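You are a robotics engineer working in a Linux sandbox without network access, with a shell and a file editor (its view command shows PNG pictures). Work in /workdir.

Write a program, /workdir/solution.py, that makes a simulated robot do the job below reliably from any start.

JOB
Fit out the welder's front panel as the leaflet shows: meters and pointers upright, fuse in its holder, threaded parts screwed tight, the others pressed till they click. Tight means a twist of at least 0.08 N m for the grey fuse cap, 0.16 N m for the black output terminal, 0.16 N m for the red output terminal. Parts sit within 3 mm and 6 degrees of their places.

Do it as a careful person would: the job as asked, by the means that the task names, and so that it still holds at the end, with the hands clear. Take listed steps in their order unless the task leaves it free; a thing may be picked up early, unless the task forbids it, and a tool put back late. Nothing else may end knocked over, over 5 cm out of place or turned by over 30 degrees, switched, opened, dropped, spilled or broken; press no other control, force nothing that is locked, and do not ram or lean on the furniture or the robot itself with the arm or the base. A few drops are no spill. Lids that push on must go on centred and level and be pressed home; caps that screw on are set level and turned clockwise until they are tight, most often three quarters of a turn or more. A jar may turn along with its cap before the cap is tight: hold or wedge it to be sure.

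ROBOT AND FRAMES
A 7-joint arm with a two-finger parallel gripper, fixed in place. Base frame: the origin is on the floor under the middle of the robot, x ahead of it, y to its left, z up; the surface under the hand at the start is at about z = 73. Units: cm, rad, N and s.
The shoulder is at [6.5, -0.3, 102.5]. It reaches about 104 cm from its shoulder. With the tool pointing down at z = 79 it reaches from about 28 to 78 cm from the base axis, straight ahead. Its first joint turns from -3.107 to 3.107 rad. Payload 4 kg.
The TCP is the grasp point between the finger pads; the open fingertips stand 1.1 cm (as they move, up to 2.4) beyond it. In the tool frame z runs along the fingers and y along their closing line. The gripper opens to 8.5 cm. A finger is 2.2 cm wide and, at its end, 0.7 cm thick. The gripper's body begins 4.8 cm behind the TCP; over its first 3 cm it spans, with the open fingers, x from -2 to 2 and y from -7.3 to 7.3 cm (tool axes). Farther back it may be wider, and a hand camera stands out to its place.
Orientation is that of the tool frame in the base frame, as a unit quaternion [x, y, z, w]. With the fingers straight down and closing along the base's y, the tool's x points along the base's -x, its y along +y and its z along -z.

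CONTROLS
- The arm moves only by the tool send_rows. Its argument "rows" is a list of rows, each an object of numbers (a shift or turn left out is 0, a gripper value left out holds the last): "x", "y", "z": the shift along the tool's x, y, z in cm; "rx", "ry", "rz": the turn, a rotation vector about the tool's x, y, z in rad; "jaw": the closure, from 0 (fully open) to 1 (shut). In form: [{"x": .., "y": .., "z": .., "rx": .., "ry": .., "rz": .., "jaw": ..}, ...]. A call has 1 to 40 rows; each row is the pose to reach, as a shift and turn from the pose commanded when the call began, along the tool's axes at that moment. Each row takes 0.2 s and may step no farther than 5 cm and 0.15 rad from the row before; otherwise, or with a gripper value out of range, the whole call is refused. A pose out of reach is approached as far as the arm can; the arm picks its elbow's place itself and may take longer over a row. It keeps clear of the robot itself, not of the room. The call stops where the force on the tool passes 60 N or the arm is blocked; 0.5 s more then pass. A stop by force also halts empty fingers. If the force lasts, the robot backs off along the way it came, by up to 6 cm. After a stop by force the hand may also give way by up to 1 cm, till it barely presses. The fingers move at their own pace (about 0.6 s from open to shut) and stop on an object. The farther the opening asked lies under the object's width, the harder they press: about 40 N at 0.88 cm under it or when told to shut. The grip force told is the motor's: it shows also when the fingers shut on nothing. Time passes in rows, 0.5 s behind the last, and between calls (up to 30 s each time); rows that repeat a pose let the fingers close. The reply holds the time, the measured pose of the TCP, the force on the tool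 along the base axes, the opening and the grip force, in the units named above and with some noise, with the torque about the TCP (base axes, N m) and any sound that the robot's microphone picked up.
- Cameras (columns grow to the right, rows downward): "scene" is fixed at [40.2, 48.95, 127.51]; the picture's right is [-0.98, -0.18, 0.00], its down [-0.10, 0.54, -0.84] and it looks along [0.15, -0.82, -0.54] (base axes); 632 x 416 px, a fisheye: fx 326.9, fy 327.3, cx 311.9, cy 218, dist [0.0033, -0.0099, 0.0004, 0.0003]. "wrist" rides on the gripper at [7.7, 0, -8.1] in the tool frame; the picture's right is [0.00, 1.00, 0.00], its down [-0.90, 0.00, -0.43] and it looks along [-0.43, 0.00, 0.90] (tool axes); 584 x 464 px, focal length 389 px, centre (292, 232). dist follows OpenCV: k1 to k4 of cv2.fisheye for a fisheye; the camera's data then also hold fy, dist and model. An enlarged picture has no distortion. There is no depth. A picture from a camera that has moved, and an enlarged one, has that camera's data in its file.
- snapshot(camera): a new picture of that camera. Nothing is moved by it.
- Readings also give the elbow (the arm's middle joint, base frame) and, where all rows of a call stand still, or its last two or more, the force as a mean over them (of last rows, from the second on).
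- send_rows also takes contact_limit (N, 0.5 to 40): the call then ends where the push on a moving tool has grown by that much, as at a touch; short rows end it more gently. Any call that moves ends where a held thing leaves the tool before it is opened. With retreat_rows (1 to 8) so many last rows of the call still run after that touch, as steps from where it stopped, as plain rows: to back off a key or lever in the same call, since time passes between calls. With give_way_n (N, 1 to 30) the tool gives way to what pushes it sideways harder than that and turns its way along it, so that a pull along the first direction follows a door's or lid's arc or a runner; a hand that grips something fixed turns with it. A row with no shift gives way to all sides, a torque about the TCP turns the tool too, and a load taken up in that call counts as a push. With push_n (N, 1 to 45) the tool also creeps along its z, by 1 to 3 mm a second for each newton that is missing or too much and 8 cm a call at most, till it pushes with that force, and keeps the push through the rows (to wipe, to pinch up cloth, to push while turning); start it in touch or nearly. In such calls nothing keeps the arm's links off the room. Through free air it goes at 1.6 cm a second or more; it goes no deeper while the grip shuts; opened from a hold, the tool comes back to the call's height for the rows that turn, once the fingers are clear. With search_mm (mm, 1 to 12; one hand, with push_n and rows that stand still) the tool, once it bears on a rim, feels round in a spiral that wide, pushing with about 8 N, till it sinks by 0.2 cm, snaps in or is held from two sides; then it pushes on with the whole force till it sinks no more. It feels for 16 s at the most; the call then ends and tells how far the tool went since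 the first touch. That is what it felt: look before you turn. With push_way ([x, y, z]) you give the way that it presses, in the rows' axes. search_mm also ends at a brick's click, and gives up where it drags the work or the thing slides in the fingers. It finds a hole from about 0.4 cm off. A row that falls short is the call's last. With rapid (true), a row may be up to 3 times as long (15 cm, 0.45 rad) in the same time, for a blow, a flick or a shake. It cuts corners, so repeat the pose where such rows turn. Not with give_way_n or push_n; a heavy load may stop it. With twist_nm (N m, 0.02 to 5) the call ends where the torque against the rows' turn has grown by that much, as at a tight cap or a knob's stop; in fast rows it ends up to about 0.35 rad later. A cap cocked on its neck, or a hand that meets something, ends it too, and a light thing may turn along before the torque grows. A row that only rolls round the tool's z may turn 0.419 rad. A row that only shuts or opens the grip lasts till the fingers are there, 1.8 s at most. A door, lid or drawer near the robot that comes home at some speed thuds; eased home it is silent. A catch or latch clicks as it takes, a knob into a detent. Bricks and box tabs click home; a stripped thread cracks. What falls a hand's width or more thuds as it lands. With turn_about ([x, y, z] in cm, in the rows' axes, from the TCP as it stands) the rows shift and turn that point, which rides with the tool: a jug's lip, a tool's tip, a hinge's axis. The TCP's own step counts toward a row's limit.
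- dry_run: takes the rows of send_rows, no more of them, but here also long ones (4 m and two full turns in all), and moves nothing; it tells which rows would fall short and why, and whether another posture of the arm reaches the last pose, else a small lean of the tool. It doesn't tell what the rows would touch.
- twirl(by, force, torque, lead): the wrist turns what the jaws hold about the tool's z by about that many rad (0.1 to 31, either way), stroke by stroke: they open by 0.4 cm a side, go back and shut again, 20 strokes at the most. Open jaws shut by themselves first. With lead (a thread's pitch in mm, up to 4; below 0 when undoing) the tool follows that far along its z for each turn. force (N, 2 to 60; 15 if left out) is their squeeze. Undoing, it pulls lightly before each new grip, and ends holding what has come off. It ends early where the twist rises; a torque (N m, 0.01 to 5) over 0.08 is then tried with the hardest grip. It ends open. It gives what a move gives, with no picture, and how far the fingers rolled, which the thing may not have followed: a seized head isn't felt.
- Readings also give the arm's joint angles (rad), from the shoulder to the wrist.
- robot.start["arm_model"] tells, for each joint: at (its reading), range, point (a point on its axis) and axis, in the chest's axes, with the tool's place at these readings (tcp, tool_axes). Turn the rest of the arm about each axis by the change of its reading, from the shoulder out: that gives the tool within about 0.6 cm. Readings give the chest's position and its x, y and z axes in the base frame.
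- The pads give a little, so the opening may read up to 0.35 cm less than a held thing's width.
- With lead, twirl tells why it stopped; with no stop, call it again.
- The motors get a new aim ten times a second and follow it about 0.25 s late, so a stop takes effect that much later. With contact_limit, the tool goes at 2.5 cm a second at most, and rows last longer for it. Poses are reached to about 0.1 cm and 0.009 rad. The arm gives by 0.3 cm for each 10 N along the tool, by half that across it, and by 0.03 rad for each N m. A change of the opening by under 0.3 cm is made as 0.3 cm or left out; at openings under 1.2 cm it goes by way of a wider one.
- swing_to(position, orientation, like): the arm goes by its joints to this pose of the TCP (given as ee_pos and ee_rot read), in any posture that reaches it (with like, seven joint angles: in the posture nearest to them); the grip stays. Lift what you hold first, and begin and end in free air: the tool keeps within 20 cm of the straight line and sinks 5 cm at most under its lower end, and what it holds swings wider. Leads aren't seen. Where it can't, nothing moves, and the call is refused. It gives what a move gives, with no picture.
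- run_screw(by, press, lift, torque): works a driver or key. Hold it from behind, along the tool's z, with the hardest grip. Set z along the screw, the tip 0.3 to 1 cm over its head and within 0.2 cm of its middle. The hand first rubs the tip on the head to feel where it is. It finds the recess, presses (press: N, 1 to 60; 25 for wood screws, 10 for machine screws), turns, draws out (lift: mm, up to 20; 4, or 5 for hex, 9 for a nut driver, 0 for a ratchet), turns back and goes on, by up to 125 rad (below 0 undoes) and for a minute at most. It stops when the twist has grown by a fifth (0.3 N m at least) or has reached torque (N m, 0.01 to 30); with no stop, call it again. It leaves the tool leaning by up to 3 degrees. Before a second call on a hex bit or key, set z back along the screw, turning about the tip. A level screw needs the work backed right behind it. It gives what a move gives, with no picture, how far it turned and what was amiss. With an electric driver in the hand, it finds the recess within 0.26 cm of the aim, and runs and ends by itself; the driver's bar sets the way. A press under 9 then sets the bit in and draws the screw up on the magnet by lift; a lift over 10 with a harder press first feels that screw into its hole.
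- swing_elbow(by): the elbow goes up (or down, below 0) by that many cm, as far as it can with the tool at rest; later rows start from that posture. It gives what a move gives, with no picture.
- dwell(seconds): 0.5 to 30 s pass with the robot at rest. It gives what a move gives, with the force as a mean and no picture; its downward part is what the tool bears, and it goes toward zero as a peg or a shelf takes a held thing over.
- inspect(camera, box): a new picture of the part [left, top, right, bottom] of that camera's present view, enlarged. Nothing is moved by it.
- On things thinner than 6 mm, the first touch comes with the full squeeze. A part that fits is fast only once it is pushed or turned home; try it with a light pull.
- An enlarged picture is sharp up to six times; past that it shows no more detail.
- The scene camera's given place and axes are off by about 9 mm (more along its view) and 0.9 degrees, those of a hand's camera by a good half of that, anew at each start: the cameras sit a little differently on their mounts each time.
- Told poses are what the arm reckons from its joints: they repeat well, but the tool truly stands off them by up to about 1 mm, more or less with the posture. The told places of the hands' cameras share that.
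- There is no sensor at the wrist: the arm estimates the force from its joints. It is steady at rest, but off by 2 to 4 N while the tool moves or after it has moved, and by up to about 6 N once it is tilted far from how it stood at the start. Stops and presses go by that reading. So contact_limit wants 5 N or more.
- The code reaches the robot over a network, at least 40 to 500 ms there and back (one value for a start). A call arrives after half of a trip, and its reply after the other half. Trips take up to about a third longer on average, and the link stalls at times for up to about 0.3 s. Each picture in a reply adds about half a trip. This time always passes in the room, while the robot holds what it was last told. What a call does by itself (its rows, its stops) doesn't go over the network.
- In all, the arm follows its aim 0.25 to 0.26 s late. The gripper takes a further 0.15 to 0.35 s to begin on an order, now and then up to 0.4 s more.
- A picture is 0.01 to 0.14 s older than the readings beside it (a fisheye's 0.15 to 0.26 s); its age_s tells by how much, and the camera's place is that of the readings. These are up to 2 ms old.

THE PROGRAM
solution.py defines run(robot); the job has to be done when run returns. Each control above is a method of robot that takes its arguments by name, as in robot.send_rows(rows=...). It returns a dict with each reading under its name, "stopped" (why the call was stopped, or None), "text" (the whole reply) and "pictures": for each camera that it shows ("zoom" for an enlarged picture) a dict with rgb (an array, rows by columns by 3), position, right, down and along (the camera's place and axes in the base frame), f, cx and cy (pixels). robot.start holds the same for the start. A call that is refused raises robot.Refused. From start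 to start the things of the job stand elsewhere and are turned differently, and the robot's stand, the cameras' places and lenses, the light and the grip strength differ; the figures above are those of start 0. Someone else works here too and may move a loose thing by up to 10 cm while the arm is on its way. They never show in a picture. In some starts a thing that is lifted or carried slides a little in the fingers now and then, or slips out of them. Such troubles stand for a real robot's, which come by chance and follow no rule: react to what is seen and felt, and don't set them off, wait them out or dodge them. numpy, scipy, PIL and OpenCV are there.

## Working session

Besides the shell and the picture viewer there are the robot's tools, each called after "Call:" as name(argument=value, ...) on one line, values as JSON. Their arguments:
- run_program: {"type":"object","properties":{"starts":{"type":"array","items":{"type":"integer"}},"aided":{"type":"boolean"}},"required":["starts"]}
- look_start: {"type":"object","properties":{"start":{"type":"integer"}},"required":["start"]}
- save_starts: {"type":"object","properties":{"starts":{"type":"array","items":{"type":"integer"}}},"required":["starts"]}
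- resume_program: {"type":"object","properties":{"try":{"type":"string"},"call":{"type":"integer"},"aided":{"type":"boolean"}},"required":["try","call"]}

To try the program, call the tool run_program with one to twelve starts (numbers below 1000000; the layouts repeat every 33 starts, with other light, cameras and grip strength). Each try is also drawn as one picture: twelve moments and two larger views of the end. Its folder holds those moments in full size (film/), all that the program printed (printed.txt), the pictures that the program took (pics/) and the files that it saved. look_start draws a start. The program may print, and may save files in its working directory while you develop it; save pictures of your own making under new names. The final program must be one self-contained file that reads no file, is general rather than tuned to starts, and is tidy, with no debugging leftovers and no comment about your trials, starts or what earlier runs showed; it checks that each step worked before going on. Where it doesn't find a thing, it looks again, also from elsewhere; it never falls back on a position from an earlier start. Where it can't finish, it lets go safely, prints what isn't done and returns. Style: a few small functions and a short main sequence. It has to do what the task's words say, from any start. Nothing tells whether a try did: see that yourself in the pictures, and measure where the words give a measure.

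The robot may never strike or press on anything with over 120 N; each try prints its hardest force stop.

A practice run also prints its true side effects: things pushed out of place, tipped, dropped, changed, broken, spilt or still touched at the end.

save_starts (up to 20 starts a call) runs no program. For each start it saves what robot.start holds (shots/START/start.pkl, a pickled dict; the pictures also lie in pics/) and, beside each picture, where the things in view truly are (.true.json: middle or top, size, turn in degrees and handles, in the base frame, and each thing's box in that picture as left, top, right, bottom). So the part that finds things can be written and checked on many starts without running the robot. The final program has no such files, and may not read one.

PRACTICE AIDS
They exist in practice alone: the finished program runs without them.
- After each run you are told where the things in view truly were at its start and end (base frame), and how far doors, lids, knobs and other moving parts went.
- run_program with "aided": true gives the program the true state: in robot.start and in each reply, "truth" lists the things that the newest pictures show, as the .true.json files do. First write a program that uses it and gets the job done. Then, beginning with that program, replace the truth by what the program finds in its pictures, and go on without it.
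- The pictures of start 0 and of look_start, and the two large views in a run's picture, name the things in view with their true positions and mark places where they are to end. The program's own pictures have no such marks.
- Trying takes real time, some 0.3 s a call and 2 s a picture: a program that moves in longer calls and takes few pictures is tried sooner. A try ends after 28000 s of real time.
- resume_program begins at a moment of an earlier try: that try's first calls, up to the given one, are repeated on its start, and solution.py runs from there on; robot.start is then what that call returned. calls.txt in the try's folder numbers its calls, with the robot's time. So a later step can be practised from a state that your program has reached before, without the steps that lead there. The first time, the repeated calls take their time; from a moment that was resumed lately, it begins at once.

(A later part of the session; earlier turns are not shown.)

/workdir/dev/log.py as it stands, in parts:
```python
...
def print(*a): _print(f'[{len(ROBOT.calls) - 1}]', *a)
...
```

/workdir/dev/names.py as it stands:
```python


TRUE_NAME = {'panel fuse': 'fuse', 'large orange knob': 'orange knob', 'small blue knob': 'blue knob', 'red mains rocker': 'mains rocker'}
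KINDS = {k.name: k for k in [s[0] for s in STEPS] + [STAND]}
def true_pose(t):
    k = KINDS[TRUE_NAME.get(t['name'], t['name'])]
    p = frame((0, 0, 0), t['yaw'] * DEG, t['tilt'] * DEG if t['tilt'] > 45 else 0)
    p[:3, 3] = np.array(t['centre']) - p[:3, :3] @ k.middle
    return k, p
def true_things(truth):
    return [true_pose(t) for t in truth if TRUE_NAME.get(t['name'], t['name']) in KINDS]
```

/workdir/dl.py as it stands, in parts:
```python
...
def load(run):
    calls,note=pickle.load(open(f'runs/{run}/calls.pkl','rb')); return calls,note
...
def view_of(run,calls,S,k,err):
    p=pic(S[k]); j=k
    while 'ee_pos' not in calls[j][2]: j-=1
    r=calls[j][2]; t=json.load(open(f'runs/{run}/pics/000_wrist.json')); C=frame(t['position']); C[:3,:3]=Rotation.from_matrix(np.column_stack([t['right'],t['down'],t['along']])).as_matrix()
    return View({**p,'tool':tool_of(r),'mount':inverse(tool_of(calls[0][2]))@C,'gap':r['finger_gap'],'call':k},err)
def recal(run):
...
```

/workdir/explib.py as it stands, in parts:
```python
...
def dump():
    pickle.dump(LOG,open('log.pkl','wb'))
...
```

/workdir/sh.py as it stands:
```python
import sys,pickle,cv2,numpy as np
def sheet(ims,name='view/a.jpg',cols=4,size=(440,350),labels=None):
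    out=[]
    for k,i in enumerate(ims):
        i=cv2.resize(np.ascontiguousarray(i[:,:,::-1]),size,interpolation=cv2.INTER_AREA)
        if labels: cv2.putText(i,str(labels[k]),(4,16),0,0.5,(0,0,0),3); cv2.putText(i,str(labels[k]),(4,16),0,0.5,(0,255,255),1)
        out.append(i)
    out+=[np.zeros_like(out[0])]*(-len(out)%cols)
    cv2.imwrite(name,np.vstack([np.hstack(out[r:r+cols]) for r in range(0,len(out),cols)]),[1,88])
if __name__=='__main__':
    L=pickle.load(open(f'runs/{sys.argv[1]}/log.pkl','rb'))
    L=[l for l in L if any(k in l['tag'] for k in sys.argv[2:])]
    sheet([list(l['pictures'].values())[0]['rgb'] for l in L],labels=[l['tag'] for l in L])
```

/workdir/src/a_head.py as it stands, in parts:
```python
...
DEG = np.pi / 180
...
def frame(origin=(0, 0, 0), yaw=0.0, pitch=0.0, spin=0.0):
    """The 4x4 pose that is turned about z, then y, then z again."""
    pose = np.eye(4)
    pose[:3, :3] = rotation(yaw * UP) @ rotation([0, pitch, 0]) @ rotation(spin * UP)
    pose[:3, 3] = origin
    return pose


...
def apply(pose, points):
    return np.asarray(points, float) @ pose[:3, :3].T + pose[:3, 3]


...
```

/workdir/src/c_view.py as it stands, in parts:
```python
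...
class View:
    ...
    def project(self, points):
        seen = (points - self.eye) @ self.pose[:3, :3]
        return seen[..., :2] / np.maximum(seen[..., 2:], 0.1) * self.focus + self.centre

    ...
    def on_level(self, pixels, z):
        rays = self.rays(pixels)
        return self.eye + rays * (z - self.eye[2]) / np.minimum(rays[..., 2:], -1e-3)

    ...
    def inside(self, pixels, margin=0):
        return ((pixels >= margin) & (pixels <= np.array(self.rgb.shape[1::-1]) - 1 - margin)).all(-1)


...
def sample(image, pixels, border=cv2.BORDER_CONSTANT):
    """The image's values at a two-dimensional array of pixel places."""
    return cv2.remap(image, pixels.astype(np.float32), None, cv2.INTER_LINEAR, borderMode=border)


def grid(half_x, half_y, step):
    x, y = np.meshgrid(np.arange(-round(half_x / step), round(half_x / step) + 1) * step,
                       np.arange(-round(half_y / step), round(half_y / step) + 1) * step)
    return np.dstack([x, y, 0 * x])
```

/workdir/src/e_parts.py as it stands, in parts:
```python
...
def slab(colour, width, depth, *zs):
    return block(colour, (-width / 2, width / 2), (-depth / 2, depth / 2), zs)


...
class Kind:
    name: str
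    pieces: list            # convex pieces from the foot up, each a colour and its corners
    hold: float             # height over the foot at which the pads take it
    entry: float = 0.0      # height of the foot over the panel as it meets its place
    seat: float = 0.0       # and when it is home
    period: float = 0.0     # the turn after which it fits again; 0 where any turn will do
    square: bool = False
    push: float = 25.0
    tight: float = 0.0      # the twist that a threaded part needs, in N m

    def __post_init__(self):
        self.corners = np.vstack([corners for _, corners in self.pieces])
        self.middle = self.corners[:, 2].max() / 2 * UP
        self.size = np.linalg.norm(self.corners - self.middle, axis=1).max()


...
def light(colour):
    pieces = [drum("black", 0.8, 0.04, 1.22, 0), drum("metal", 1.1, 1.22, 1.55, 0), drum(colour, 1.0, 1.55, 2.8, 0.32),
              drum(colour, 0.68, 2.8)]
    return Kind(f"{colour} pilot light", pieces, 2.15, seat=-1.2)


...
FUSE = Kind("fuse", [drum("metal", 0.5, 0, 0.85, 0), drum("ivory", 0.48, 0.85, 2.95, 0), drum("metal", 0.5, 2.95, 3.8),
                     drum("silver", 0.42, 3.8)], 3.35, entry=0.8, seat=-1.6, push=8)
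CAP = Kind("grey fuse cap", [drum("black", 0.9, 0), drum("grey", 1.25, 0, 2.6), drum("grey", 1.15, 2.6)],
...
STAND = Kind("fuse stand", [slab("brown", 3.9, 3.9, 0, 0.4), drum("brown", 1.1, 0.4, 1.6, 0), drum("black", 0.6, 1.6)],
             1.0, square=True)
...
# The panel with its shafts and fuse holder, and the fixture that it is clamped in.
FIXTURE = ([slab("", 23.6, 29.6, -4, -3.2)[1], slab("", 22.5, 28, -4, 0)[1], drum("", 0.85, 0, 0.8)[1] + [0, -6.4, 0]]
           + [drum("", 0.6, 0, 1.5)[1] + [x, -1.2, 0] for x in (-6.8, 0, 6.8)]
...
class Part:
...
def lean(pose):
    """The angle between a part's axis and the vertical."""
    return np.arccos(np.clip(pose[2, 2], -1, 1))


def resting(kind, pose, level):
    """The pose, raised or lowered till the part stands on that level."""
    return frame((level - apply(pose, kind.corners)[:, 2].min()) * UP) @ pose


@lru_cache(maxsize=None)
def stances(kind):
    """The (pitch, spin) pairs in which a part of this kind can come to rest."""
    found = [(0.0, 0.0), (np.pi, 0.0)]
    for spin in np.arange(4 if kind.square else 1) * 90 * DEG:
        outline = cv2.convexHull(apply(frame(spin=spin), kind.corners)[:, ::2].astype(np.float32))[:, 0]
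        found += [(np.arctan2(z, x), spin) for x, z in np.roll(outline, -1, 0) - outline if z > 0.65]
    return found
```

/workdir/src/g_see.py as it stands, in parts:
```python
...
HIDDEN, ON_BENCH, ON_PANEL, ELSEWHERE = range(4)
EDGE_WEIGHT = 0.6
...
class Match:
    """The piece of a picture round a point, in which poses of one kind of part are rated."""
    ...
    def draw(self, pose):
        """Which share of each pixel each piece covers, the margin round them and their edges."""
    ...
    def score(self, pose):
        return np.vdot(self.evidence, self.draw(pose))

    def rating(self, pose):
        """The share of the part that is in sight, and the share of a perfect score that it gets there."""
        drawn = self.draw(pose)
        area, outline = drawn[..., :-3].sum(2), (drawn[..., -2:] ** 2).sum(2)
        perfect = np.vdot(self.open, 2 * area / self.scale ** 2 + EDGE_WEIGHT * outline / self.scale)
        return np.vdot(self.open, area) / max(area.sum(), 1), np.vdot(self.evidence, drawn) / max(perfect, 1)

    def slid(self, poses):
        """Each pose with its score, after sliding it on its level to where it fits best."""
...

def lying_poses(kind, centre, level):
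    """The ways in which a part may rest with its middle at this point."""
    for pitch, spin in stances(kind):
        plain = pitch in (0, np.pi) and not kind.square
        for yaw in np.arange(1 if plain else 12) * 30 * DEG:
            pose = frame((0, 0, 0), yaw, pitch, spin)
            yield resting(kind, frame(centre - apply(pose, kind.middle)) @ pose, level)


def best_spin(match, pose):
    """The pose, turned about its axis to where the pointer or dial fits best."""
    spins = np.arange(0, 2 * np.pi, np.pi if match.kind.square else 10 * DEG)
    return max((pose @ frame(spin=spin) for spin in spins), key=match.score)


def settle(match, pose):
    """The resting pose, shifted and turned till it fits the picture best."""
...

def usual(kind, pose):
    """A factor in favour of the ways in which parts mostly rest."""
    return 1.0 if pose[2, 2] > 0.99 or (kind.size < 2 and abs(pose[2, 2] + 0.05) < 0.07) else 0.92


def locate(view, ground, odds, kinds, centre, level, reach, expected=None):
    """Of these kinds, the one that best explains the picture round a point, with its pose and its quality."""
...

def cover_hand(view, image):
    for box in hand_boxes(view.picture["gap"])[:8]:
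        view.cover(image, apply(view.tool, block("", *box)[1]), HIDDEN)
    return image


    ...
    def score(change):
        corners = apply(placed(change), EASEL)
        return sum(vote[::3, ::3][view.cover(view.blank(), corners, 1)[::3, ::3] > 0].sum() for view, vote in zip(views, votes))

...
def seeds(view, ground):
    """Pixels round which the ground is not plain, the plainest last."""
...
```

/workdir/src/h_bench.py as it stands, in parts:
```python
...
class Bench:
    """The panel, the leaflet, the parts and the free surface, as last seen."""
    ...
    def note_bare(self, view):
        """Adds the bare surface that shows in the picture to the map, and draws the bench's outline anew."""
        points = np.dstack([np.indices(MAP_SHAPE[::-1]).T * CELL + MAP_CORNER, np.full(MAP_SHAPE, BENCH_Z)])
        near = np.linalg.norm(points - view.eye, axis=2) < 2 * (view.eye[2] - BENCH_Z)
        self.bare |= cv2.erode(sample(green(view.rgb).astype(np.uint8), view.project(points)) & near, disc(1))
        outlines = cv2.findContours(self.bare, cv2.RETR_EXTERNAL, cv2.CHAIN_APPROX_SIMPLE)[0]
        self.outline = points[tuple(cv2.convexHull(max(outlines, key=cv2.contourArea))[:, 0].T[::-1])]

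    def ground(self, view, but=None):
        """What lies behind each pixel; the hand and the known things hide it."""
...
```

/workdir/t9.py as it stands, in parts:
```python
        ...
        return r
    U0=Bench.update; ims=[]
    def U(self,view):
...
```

View /workdir/view/a.jpg

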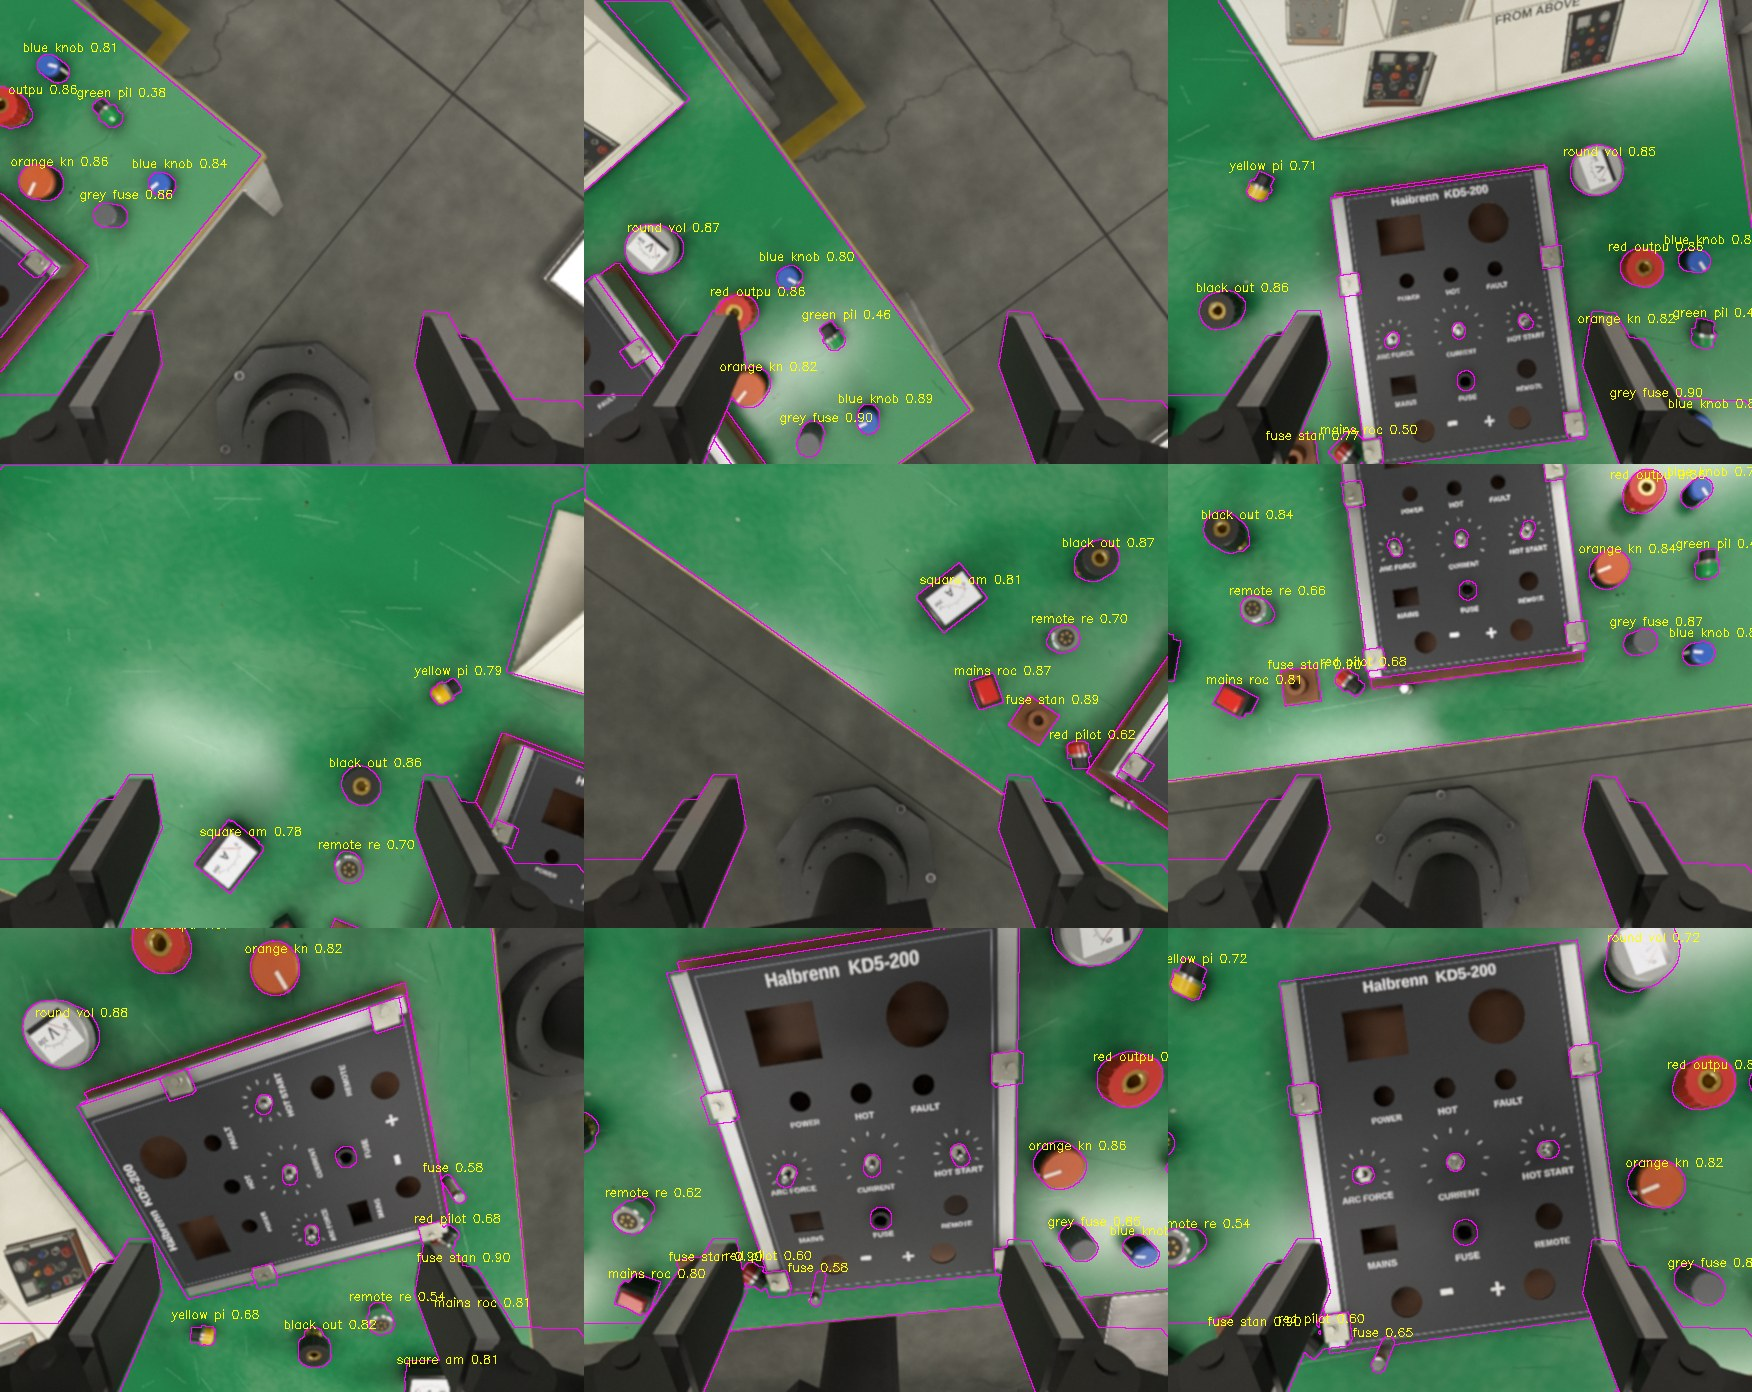

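```bash
cd /workdir && sed -i 's/^    U0=Bench.update; ims=\[\]/    import dl; dl.locate=locate; U0=Bench.update; ims=[]/' t9.py && python -m cProfile -s tottime t9.py 013_start11 | cut -c1-130 | head -90
```

```text
view 7
   seed [75. 19. 74.] blue knob 0 0.81 0.96
   seed [62. 23. 74.] orange knob 0 0.86 0.91
   seed [72. 26. 74.] red output terminal 0 0.86 1.18
   seed [61.  9. 74.] blue knob 0 0.84 0.85
   seed [70. 14. 74.] green pilot light 96 0.38 0.88
   seed [59. 14. 74.] grey fuse cap 0 0.86 0.8
view 10
   seed [78. 35. 74.] round voltmeter 0 0.87 1.08
   seed [60. 22. 74.] round voltmeter 74 0.22 0.94
view 13
   seed [34. 38. 74.] mains rocker 0 0.5 1.44
   seed [53. 63. 74.] yellow pilot light 96 0.71 1.29
   seed [40. 59. 74.] black output terminal 0 0.86 1.23
   seed [32. 41. 74.] fuse stand 0 0.77 0.97
view 16
   seed [26. 47. 74.] mains rocker 0 0.41 0.9
   seed [26. 58. 74.] square ammeter 0 0.78 0.98
   seed [35. 51. 74.] remote receptacle 0 0.7 0.81
   seed [ 4. 70. 74.] fuse 0 0.0 1.09
   seed [43. 59. 74.] green pilot light 0 0.13 1.2
view 19
   seed [35. 38. 74.] red pilot light 96 0.62 1.19
   seed [27. 45. 74.] mains rocker 0 0.87 1.19
   seed [38. 32. 74.] fuse stand 125 0.55 1.18
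   seed [ 3. 70. 74.] fuse 180 -0.19 1.21
view 22
   seed [38. 32. 74.] fuse stand 125 0.4 0.75
   seed [68. 26. 74.] round voltmeter 0 0.34 1.24
   seed [72. 20. 74.] round voltmeter 0 0.37 1.42
   seed [43. 58. 74.] green pilot light 76 0.21 0.94
view 25
   seed [38. 33. 74.] fuse 0 0.58 0.81
view 28
   seed [44. 58. 74.] green pilot light 96 0.32 1.78
   seed [62. 13. 74.] round voltmeter 0 0.35 1.98
   seed [60. 19. 74.] round voltmeter 0 0.38 1.43
view 31
   seed [43. 58. 74.] green pilot light 96 0.27 1.12
   seed [74. 37. 74.] round voltmeter 90 0.42 1.05
view 34
time 46.35159206390381 [31]
easel [0.1 0.4] 0.1
square ammeter: d=[-0.01  0.06  0.  ] axis=0 spin=0.0 q=0.81
round voltmeter: d=[0.   0.12 0.  ] axis=0 spin=-0.0 q=0.72
green pilot light: d=[-0.1   0.18  0.01] axis=1 spin=0.0 q=0.45
yellow pilot light: d=[-0.08  0.05  0.01] axis=3 spin=0.0 q=0.72
red pilot light: d=[0.08 0.15 0.01] axis=3 spin=0.0 q=0.65
orange knob: d=[ 0.03  0.12 -0.02] axis=0 spin=-1.5 q=0.83
blue knob: d=[ 0.02  0.15 -0.02] axis=0 spin=-3.7 q=0.70
blue knob: d=[ 0.06  0.05 -0.02] axis=0 spin=1.5 q=0.74
mains rocker: d=[0.06 0.06 0.  ] axis=0 spin=1.7 q=0.80
remote receptacle: d=[0.05 0.07 0.  ] axis=0 spin=0.0 q=0.54
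grey fuse cap: d=[0.02 0.23 0.  ] axis=0 spin=0.0 q=0.89
black output terminal: d=[ 0.13 -0.17  0.  ] axis=0 spin=0.0 q=0.82
red output terminal: d=[-0.08  0.17  0.  ] axis=0 spin=0.0 q=0.82
fuse stand: d=[0.07 0.01 0.  ] axis=0 spin=0.0 q=0.90
fuse: d=[0.07 0.19 0.  ] axis=0 spin=0.0 q=0.64
         11482442 function calls (11461295 primitive calls) in 47.381 seconds

   Ordered by: internal time

   ncalls  tottime  percall  cumtime  percall filename:lineno(function)
   101742    3.668    0.000    3.668    0.000 {built-in method numpy._core._multiarray_umath.c_einsum}
    33052    3.529    0.000   25.469    0.001 <string>:717(draw)
    67849    3.275    0.000    3.678    0.000 _shape_base_impl.py:676(dstack)
    19128    3.199    0.000    3.199    0.000 {built-in method scipy.fft._pocketfft.pypocketfft.r2c}
   298971    2.928    0.000    2.928    0.000 {method 'reduce' of 'numpy.ufunc' objects}
   152874    1.902    0.000    1.902    0.000 <string>:186(project)
   307795    1.754    0.000    1.754    0.000 {Rodrigues}
    33914    1.701    0.000   10.040    0.000 <string>:686(edges)
    33924    1.595    0.000    1.595    0.000 {GaussianBlur}
    67828    1.380    0.000    1.380    0.000 {Sobel}
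   102595    1.261    0.000    4.000    0.000 <string>:38(frame)
    33082    1.172    0.000    1.172    0.000 {erode}
   189267    1.116    0.000    1.175    0.000 <string>:53(apply)
    19128    0.932    0.000   26.734    0.001 <string>:738(slid)
   126300    0.884    0.000    1.419    0.000 _linalg.py:2623(norm)
    18642    0.689    0.000    0.689    0.000 {built-in method scipy.fft._pocketfft.pypocketfft.c2r}
    14262    0.676    0.000   11.084    0.001 <string>:728(score)
    18665    0.574    0.000    0.714    0.000 numeric.py:1219(roll)
   125349    0.569    0.000    1.328    0.000 _methods.py:117(_mean)
   133056    0.500    0.000    0.500    0.000 {convexHull}
   133013    0.490    0.000    0.490    0.000 {fillConvexPoly}
        1    0.486    0.486    0.782    0.782 <string>:665(colour_odds)
   125348    0.483    0.000    1.530    0.000 <string>:26(unit)
   133013    0.459    0.000    1.571    0.000 <string>:213(fill)
    33924    0.434    0.000    0.434    0.000 {dilate}
      862    0.395    0.000    1.038    0.001 <string>:703(__init__)
   262127    0.358    0.000    0.358    0.000 {built-in method numpy.zeros}
```

```bash
cd /workdir && cat > t10.py <<'E'
from dl import *
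ims=[]
for run,ks in (('013_start11',(22,25,13)),('013_start3',(22,25,13))):
  calls,note,S,err,panel=recal(run)
  for k in ks:
    v=view_of(run,calls,S,k,err); g=grid(16,19,0.05)[::-1]+[0,0,-3.2]
    im=sample(v.rgb,v.project(apply(panel,g)))
    for a in (-13,-12,12,13): cv2.line(im,(int((a+16)/.05),0),(int((a+16)/.05),760),(255,0,255),1)
    for a in (-16,-15,15,16): cv2.line(im,(0,int((19-a)/.05)),(640,int((19-a)/.05)),(255,0,255),1)
    ims.append(im)
sheet(ims,cols=3,size=(640,760))
E
python t10.py
```

```text
(no output)
```

View /workdir/view/a.jpg

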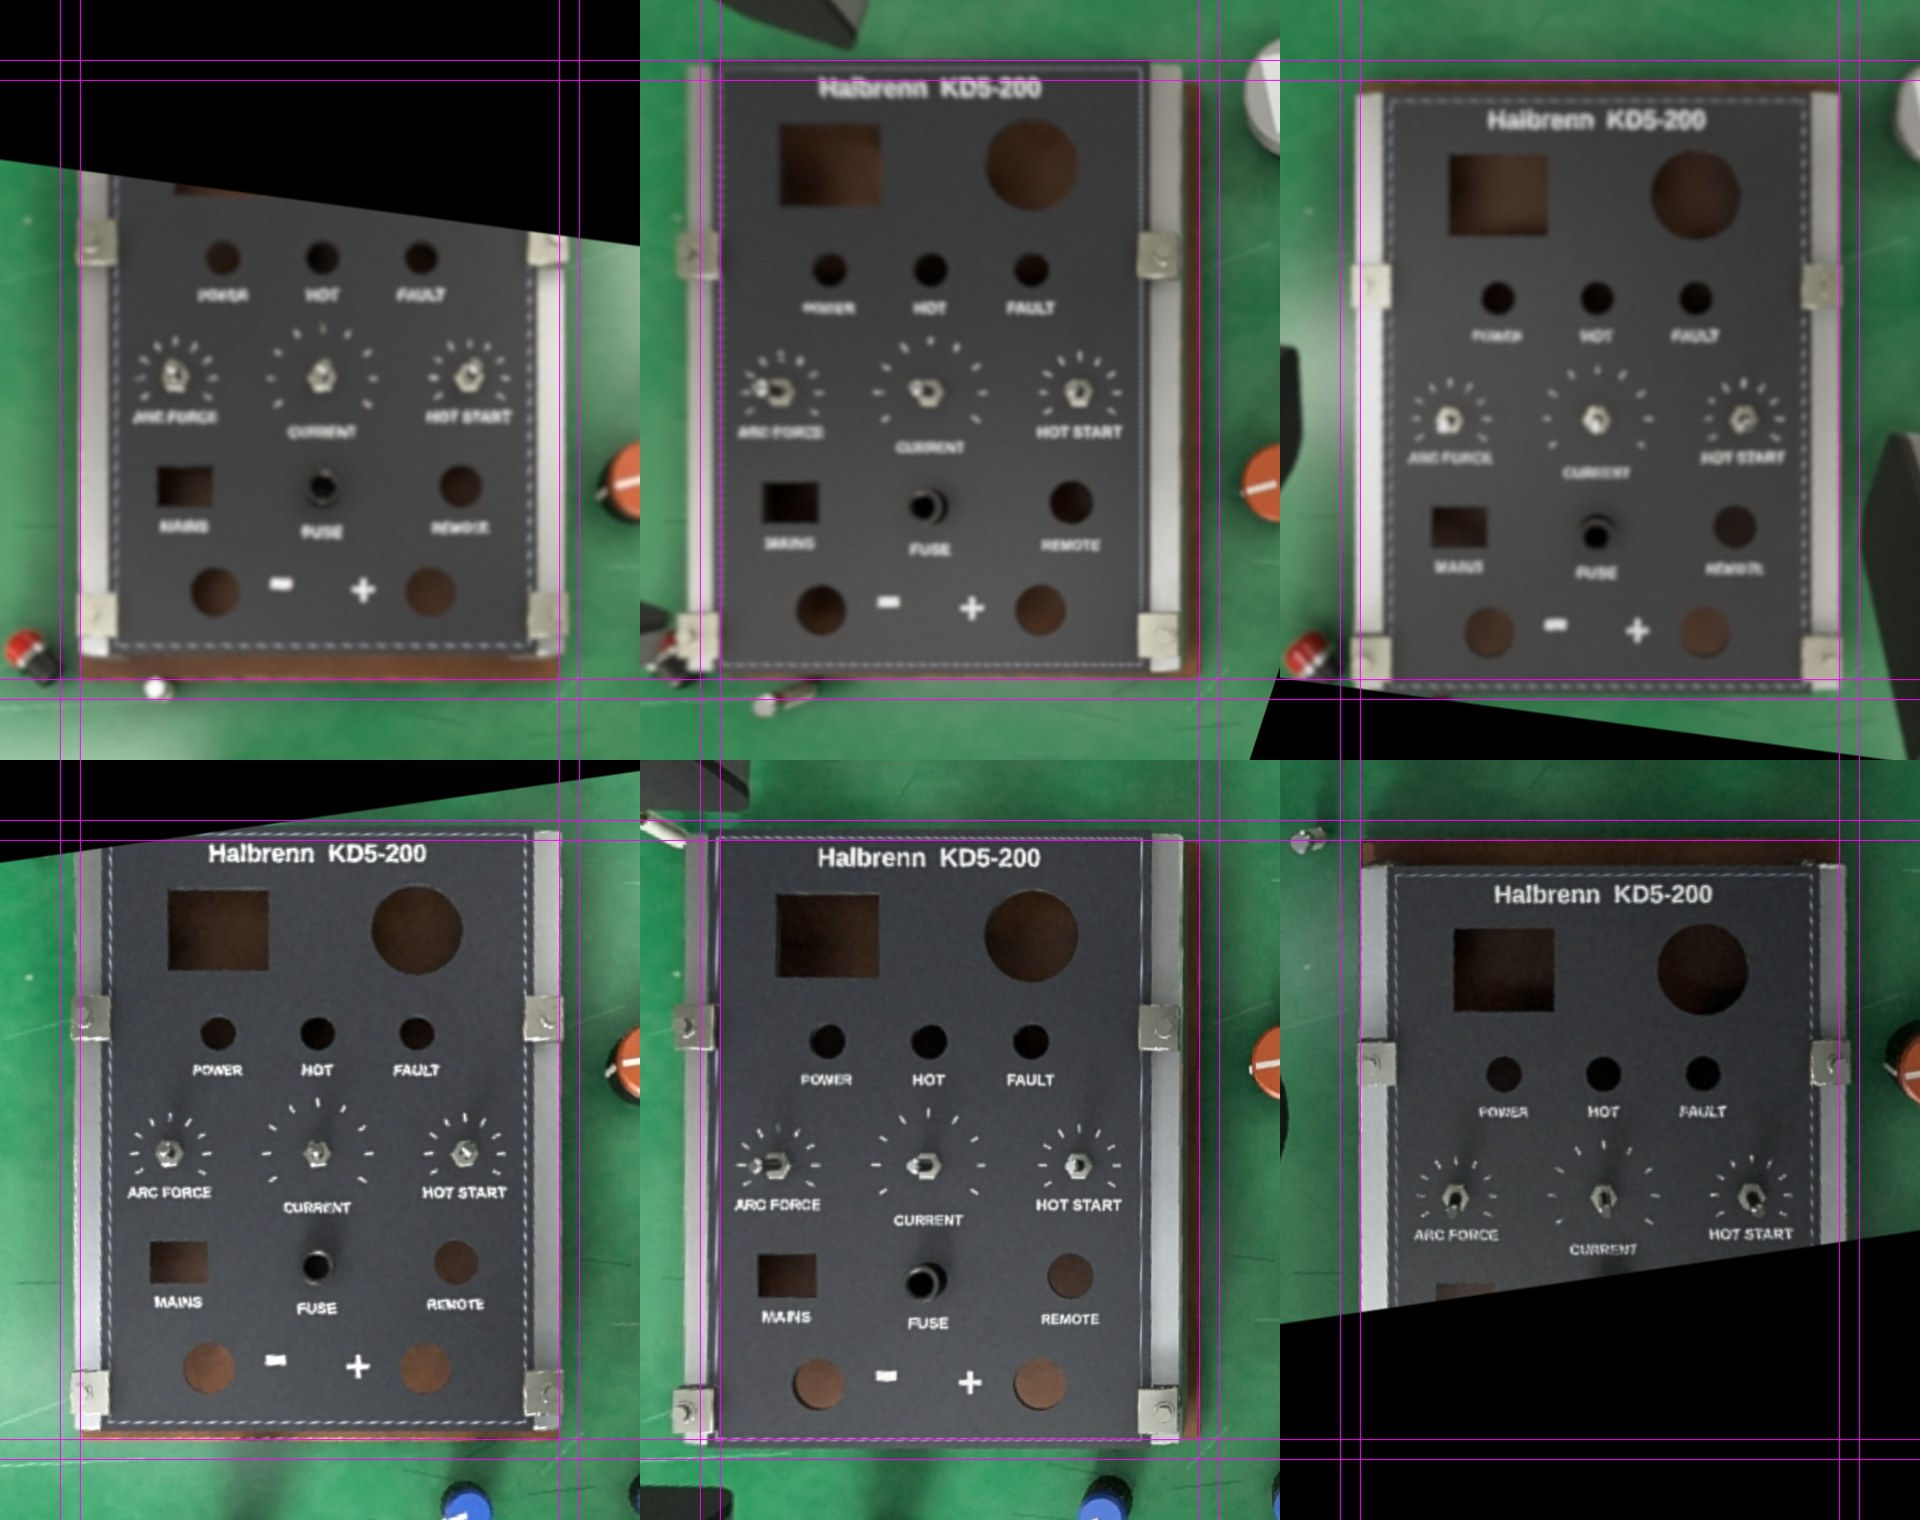

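```bash
cd /workdir && python - <<'E'
s=open('src/e_parts.py').read()
s=s.replace('slab("", 23.6, 29.6, -4, -3.2)','slab("", 24.2, 30.2, -4, -3.2)')
s=s.replace('''    square: bool = False
''','''    square: bool = False
    lies: float = 0.0       # the pitch at which it is often found lying
''')
s=s.replace("pieces, 2.15, seat=-1.2)","pieces, 2.15, seat=-1.2, lies=96 * DEG)")
s=s.replace("3.35, entry=0.8, seat=-1.6, push=8)","3.35, entry=0.8, seat=-1.6, lies=90 * DEG, push=8)")
a=s.index('@lru_cache(maxsize=None)\ndef stances')
s=s[:a]+'''def stances(kind, tumbled):
    """The (pitch, spin) pairs in which a part is commonly found, and the others in which it can rest after a tumble."""
    found = [(0.0, 0.0)] + [(kind.lies, 0.0)] * (kind.lies > 0)
    if tumbled and kind is not STAND:
        found.append((np.pi, 0.0))
        for spin in np.arange(4 if kind.square else 1) * 90 * DEG:
            outline = cv2.convexHull(apply(frame(spin=spin), kind.corners)[:, ::2].astype(np.float32))[:, 0]
            pitches = [np.arctan2(z, x) for x, z in np.roll(outline, -1, 0) - outline if z > 0.65]
            found += [(pitch, spin) for pitch in pitches if abs(pitch - kind.lies) > 0.1]
    return found
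'''
open('src/e_parts.py','w').write(s)
s=open('src/g_see.py').read()
a=s.index('def lying_poses'); b=s.index('def best_spin')
s=s[:a]+'''def resting_poses(kind, centre, level, tumbled):
    """The ways in which a part may rest with its middle at this point."""
    for pitch, spin in stances(kind, tumbled):
        for yaw in np.arange(12 if kind.square or 0 < pitch < np.pi else 1) * 30 * DEG:
            pose = frame((0, 0, 0), yaw, pitch, spin)
            yield resting(kind, frame(centre - apply(pose, kind.middle)) @ pose, level)


'''+s[b:]
a=s.index('def usual'); b=s.index('def cover_hand')
s=s[:a]+'''def locate(view, ground, odds, guesses, reach):
    """Of the guesses (poses for each kind), the kind and the pose that best explain the picture, and how well."""
    def favoured(kind, pose):
        return 1.0 if min(lean(pose), abs(lean(pose) - kind.lies)) < 0.05 else 0.92

    rough, fine = [], []
    for kind, poses in guesses.items():
        match = Match(view, ground, odds, kind, apply(poses[0], kind.middle), reach + 0.4 * kind.size, finest=8)
        scored = [(score * favoured(kind, pose), kind, pose) for score, pose in match.slid(poses)]
        rough += sorted(scored, key=lambda r: -r[0])[:3]
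    rough.sort(key=lambda r: -r[0])
    for _, kind, pose in rough[:1] + [r for r in rough[1:5] if r[0] > 0.8 * rough[0][0]]:
        match = Match(view, ground, odds, kind, apply(pose, kind.middle), 0.7, finest=20)
        pose = settle(match, pose)
        fine.append((match.score(pose) * favoured(kind, pose), kind, pose, match))
    _, kind, pose, match = max(fine, key=lambda f: f[0])
    shown, quality = match.rating(pose)
    return kind, pose, quality * min(shown / 0.6, 1)


'''+s[b:]
open('src/g_see.py','w').write(s)
E
cat > t11.py <<'E'
from dl import *
import dl
cv2.setNumThreads(1)
def comps(v,ground,odds,kind,pose):
    m=Match(v,ground,odds,kind,apply(pose,kind.middle),0.7,finest=20); d=m.draw(pose)
    area=d[...,:-3].sum(2); A=np.vdot(m.open,area)/m.scale**2; L=np.vdot(m.open,(d[...,-2:]**2).sum(2))*EDGE_WEIGHT/m.scale
    p=(m.evidence*d).sum((0,1))
    return dict(shown=np.vdot(m.open,area)/max(area.sum(),1),A=A,L=L,area=p[:-3].sum(),margin=p[-3],edge=p[-2:].sum(),scale=m.scale,score=p.sum())
def setup(run):
    calls,note,S,err,panel=recal(run)
    ks=[k for k in list(S)[1:] if run<'012' or 'survey' in calls[k][3]]
    V=[view_of(run,calls,S,k,err) for k in ks]
    U=Bench.update; Bench.update=lambda s,v:None; b=Bench(panel,V); Bench.update=U
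    return calls,note,S,err,panel,b
def load_truth(b,truth):
    b.things=[Part(k,pose=p,fitted=apply(p,k.corners)[:,2].min()>74) for k,p in true_things(truth)]
if __name__=='__main__':
  out=[]
  for run in sys.argv[2:]:
    calls,note,S,err,panel,b=setup(run)
    for k in list(S)[1:]:
        tag=calls[k][3]
        if 'line_up' in tag or 'set_down' in tag or tag.endswith('|look'): continue
        if 'search' in tag and k%5: continue
        v=view_of(run,calls,S,k,err); b.note_bare(v); load_truth(b,calls[k][2]['truth'])
        for t in b.things:
            if t.fitted or not view_ok(v,t) if 0 else (t.fitted or not v.inside(v.project(t.centre),5)): continue
            g=b.ground(v,t); g[g==ON_PANEL]=HIDDEN
            if comps(v,g,b.odds,t.kind,t.pose)['shown']<0.7: continue
            if 'survey' not in tag and run>'012' and t.kind.name not in tag and k%4: continue
            kind,pose,q=locate(v,g,b.odds,{t.kind:list(resting_poses(t.kind,t.centre,73,lean(t.pose)>0.3 and not t.kind.lies))},0.6)
            out.append(dict(run=run,k=k,tag=tag,true=1,name=kind.name,pose=pose,tpose=t.pose,q=q,**comps(v,g,b.odds,kind,pose)))
        g=b.ground(v); sg=np.uint8(g==ON_BENCH); g[g==ON_PANEL]=HIDDEN
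        for n,px in enumerate(seeds(v,sg)[:4]):
            c=v.on_level(px,74.5)
            kind,pose,q=locate(v,g,b.odds,{kd:list(resting_poses(kd,c,73,False)) for kd in KINDS.values()},0.6)
            out.append(dict(run=run,k=k,tag=tag,true=0,name=kind.name,pose=pose,q=q,px=px,**comps(v,g,b.odds,kind,pose)))
    print(run,len(out),flush=True)
  pickle.dump(out,open(sys.argv[1],'wb'))
E
(time python t11.py q1.pkl 011_start0 011_start17 011_start7 013_start11 012_start0 ) > q1.log 2>&1 & (time python t11.py q2.pkl 013_start3 013_start22 013_start29 012_start7) > q2.log 2>&1; wait; cat q1.log q2.log
```

```text
Traceback (most recent call last):
  File "/workdir/t11.py", line 22, in <module>
    tag=calls[k][3]
        ~~~~~~~~^^^
IndexError: tuple index out of range

real	0m2.989s
user	0m2.593s
sys	0m0.338s
013_start3 142
013_start22 258
013_start29 376
012_start7 516

real	2m7.446s
user	3m14.352s
sys	0m2.318s
```

```bash
cd /workdir && sed -i "s/        tag=calls\[k\]\[3\]/        tag=calls[k][3] if run>'012' else 'survey'/" t11.py && export OMP_NUM_THREADS=1 OPENBLAS_NUM_THREADS=1 && (python t11.py q1.pkl 011_start0 011_start17 011_start7 011_start3 011_start22 > q1.log 2>&1 & python t11.py q3.pkl 013_start11 012_start0 > q3.log 2>&1; wait; cat q1.log q3.log)
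cat > t12.py <<'E'
from dl import *
D=[d for f in ('q1','q2','q3') for d in pickle.load(open(f+'.pkl','rb'))]
P=lambda x:np.round(np.percentile(x,[0,5,50,95,100]),2)
for true in (1,0):
  for n in KINDS:
    d=[x for x in D if x['name']==n and x['true']==true and x['shown']>0.5]
    if d: print(true,f'{n[:14]:15}',f'{len(d):3}','q',P([x['q'] for x in d]),'area',P([x['area']/x['A'] for x in d]),'edge',P([x['edge']/x['L'] for x in d]),'marg',P([x['margin']/x['A'] for x in d])[[0,2]])
E
python t12.py
```

```text
011_start0 77
011_start17 160
011_start7 252
011_start3 337
011_start22 407
013_start11 149
012_start0 299
1 fuse             67 q [0.1  0.29 0.57 0.67 0.7 ] area [0.54 0.89 1.47 1.71 1.86] edge [0.22 0.37 0.54 0.66 0.82] marg [-1.3  -0.16]
1 grey fuse cap    47 q [0.7  0.77 0.84 0.89 0.9 ] area [1.84 1.93 1.98 2.   2.  ] edge [0.66 0.69 0.76 0.83 0.88] marg [-0.69 -0.18]
1 black output t   49 q [0.19 0.5  0.78 0.86 0.87] area [-0.01  0.99  1.79  1.89  1.94] edge [0.32 0.52 0.67 0.82 0.89] marg [-0.24 -0.08]
1 red output ter   66 q [0.75 0.78 0.83 0.88 0.89] area [1.78 1.85 1.92 1.97 1.98] edge [0.67 0.72 0.83 0.91 0.95] marg [-0.49 -0.22]
1 square ammeter   54 q [0.68 0.75 0.8  0.85 0.86] area [1.64 1.73 1.83 1.89 1.9 ] edge [0.48 0.59 0.68 0.77 0.79] marg [-0.24 -0.09]
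1 round voltmete   49 q [0.72 0.74 0.84 0.88 0.89] area [1.64 1.75 1.91 1.96 1.97] edge [0.64 0.71 0.78 0.82 0.88] marg [-0.34 -0.14]
1 green pilot li   44 q [0.28 0.35 0.45 0.66 0.68] area [0.43 0.62 1.28 1.82 2.  ] edge [0.22 0.25 0.56 0.7  0.72] marg [-1.02 -0.38]
1 yellow pilot l   56 q [0.57 0.58 0.68 0.76 0.83] area [1.27 1.34 1.68 1.83 1.88] edge [0.5  0.56 0.64 0.78 0.89] marg [-0.71 -0.21]
1 red pilot ligh   49 q [0.5  0.56 0.71 0.77 0.8 ] area [1.46 1.5  1.71 1.86 1.89] edge [0.25 0.41 0.66 0.78 0.81] marg [-0.6  -0.25]
1 remote recepta   63 q [0.24 0.44 0.67 0.75 0.8 ] area [0.52 0.97 1.48 1.83 1.91] edge [0.38 0.47 0.68 0.76 0.78] marg [-0.85 -0.11]
1 mains rocker     48 q [0.7  0.75 0.81 0.88 0.89] area [1.59 1.64 1.78 1.91 1.93] edge [0.56 0.66 0.8  0.94 0.99] marg [-0.33 -0.12]
1 blue knob       108 q [0.4  0.7  0.83 0.89 0.92] area [0.46 1.76 1.88 1.94 1.95] edge [0.59 0.71 0.81 0.91 0.96] marg [-0.8  -0.16]
1 orange knob      56 q [0.68 0.75 0.84 0.9  0.91] area [1.81 1.83 1.88 1.93 1.96] edge [0.65 0.78 0.84 0.93 0.96] marg [-0.53 -0.21]
1 fuse stand       63 q [0.79 0.81 0.86 0.9  0.91] area [1.73 1.76 1.87 1.93 1.95] edge [0.71 0.75 0.83 0.92 0.94] marg [-0.17 -0.08]
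0 fuse            120 q [-0.29 -0.28  0.21  0.56  0.63] area [-1.49 -1.46  0.95  1.64  1.96] edge [-0.04  0.06  0.22  0.52  0.57] marg [-1.3  -0.18]
0 grey fuse cap    32 q [0.07 0.09 0.24 0.37 0.41] area [0.05 0.36 0.84 1.22 1.47] edge [-0.02  0.04  0.16  0.24  0.3 ] marg [-0.4  -0.19]
0 black output t   26 q [0.14 0.18 0.39 0.52 0.54] area [0.69 0.71 1.45 1.95 2.  ] edge [0.04 0.06 0.13 0.38 0.46] marg [-0.78 -0.39]
0 red output ter    1 q [0.45 0.45 0.45 0.45 0.45] area [1.57 1.57 1.57 1.57 1.57] edge [0.26 0.26 0.26 0.26 0.26] marg [-0.44 -0.44]
0 square ammeter    8 q [0.2  0.21 0.28 0.34 0.35] area [0.63 0.67 0.87 1.23 1.32] edge [0.09 0.09 0.16 0.26 0.27] marg [-0.54 -0.22]
0 round voltmete   53 q [0.03 0.11 0.29 0.47 0.5 ] area [-0.17  0.27  1.1   1.58  1.65] edge [-0.06  0.03  0.13  0.23  0.32] marg [-0.47 -0.25]
0 green pilot li   32 q [-0.12 -0.07  0.17  0.47  0.48] area [-0.73 -0.47  0.52  1.71  1.75] edge [0.03 0.06 0.12 0.66 0.73] marg [-1.03 -0.17]
0 red pilot ligh    1 q [0.5 0.5 0.5 0.5 0.5] area [1.66 1.66 1.66 1.66 1.66] edge [0.24 0.24 0.24 0.24 0.24] marg [-0.3 -0.3]
0 remote recepta    5 q [0.09 0.09 0.15 0.29 0.3 ] area [-0.13 -0.1   0.32  0.54  0.55] edge [0.17 0.18 0.27 0.66 0.71] marg [-0.32 -0.29]
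0 orange knob       4 q [0.37 0.39 0.51 0.54 0.54] area [1.06 1.12 1.55 1.7  1.71] edge [0.27 0.27 0.3  0.32 0.32] marg [-0.36 -0.26]
0 fuse stand       16 q [0.23 0.32 0.48 0.84 0.84] area [0.88 1.51 1.84 1.97 1.97] edge [0.07 0.08 0.21 0.81 0.82] marg [-0.7  -0.51]
```

```bash
cd /workdir && cat > t13.py <<'E'
from dl import *
D=[d for f in ('q1','q2','q3') for d in pickle.load(open(f+'.pkl','rb'))]
C={}
def crop(d,size=160):
    if d['run'] not in C: C[d['run']]=recal(d['run'])
    calls,note,S,err,panel=C[d['run']]; v=view_of(d['run'],calls,S,d['k'],err); kind=KINDS[d['name']]
    c=apply(d['pose'],kind.middle); z=size/(9*v.focus/((c-v.eye)@v.pose[:3,2])); o=v.project(c)-size/2/z
    im=sample(v.rgb,o+np.indices((size,size)).T/z)
    cv2.polylines(im,[cv2.convexHull(((v.project(apply(d['pose'],kind.corners))-o)*z).astype(np.int32))],True,(255,0,255))
    return im
lo=sorted([d for d in D if d['true']],key=lambda d:d['q'])[:36]; hi=sorted([d for d in D if not d['true']],key=lambda d:-d['q'])[:48]
sheet([crop(d) for d in lo+hi],cols=12,size=(160,160),labels=[f"{d['name'][:4]}{d['q']:.2f} e{d['edge']/d['L']:.2f}" for d in lo+hi])
print([(d['run'][2:],d['k']) for d in lo[:14]]); print([(d['run'][2:],d['k']) for d in hi[:24]])
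E
python t13.py
```

```text
[('1_start22', 25), ('1_start3', 12), ('3_start3', 28), ('3_start29', 176), ('3_start22', 10), ('1_start17', 17), ('3_start29', 24), ('3_start3', 22), ('1_start17', 6), ('1_start17', 19), ('3_start3', 7), ('2_start7', 80), ('3_start11', 160), ('1_start17', 25)]
[('2_start0', 167), ('2_start0', 169), ('2_start0', 176), ('2_start0', 172), ('2_start0', 174), ('2_start7', 50), ('2_start7', 87), ('2_start7', 50), ('2_start7', 43), ('2_start7', 43), ('2_start7', 87), ('2_start7', 19), ('1_start7', 17), ('2_start0', 28), ('3_start22', 19), ('1_start7', 17), ('2_start7', 25), ('2_start7', 71), ('1_start0', 12), ('2_start7', 22), ('2_start7', 71), ('2_start7', 22), ('3_start29', 18), ('2_start0', 165)]
```

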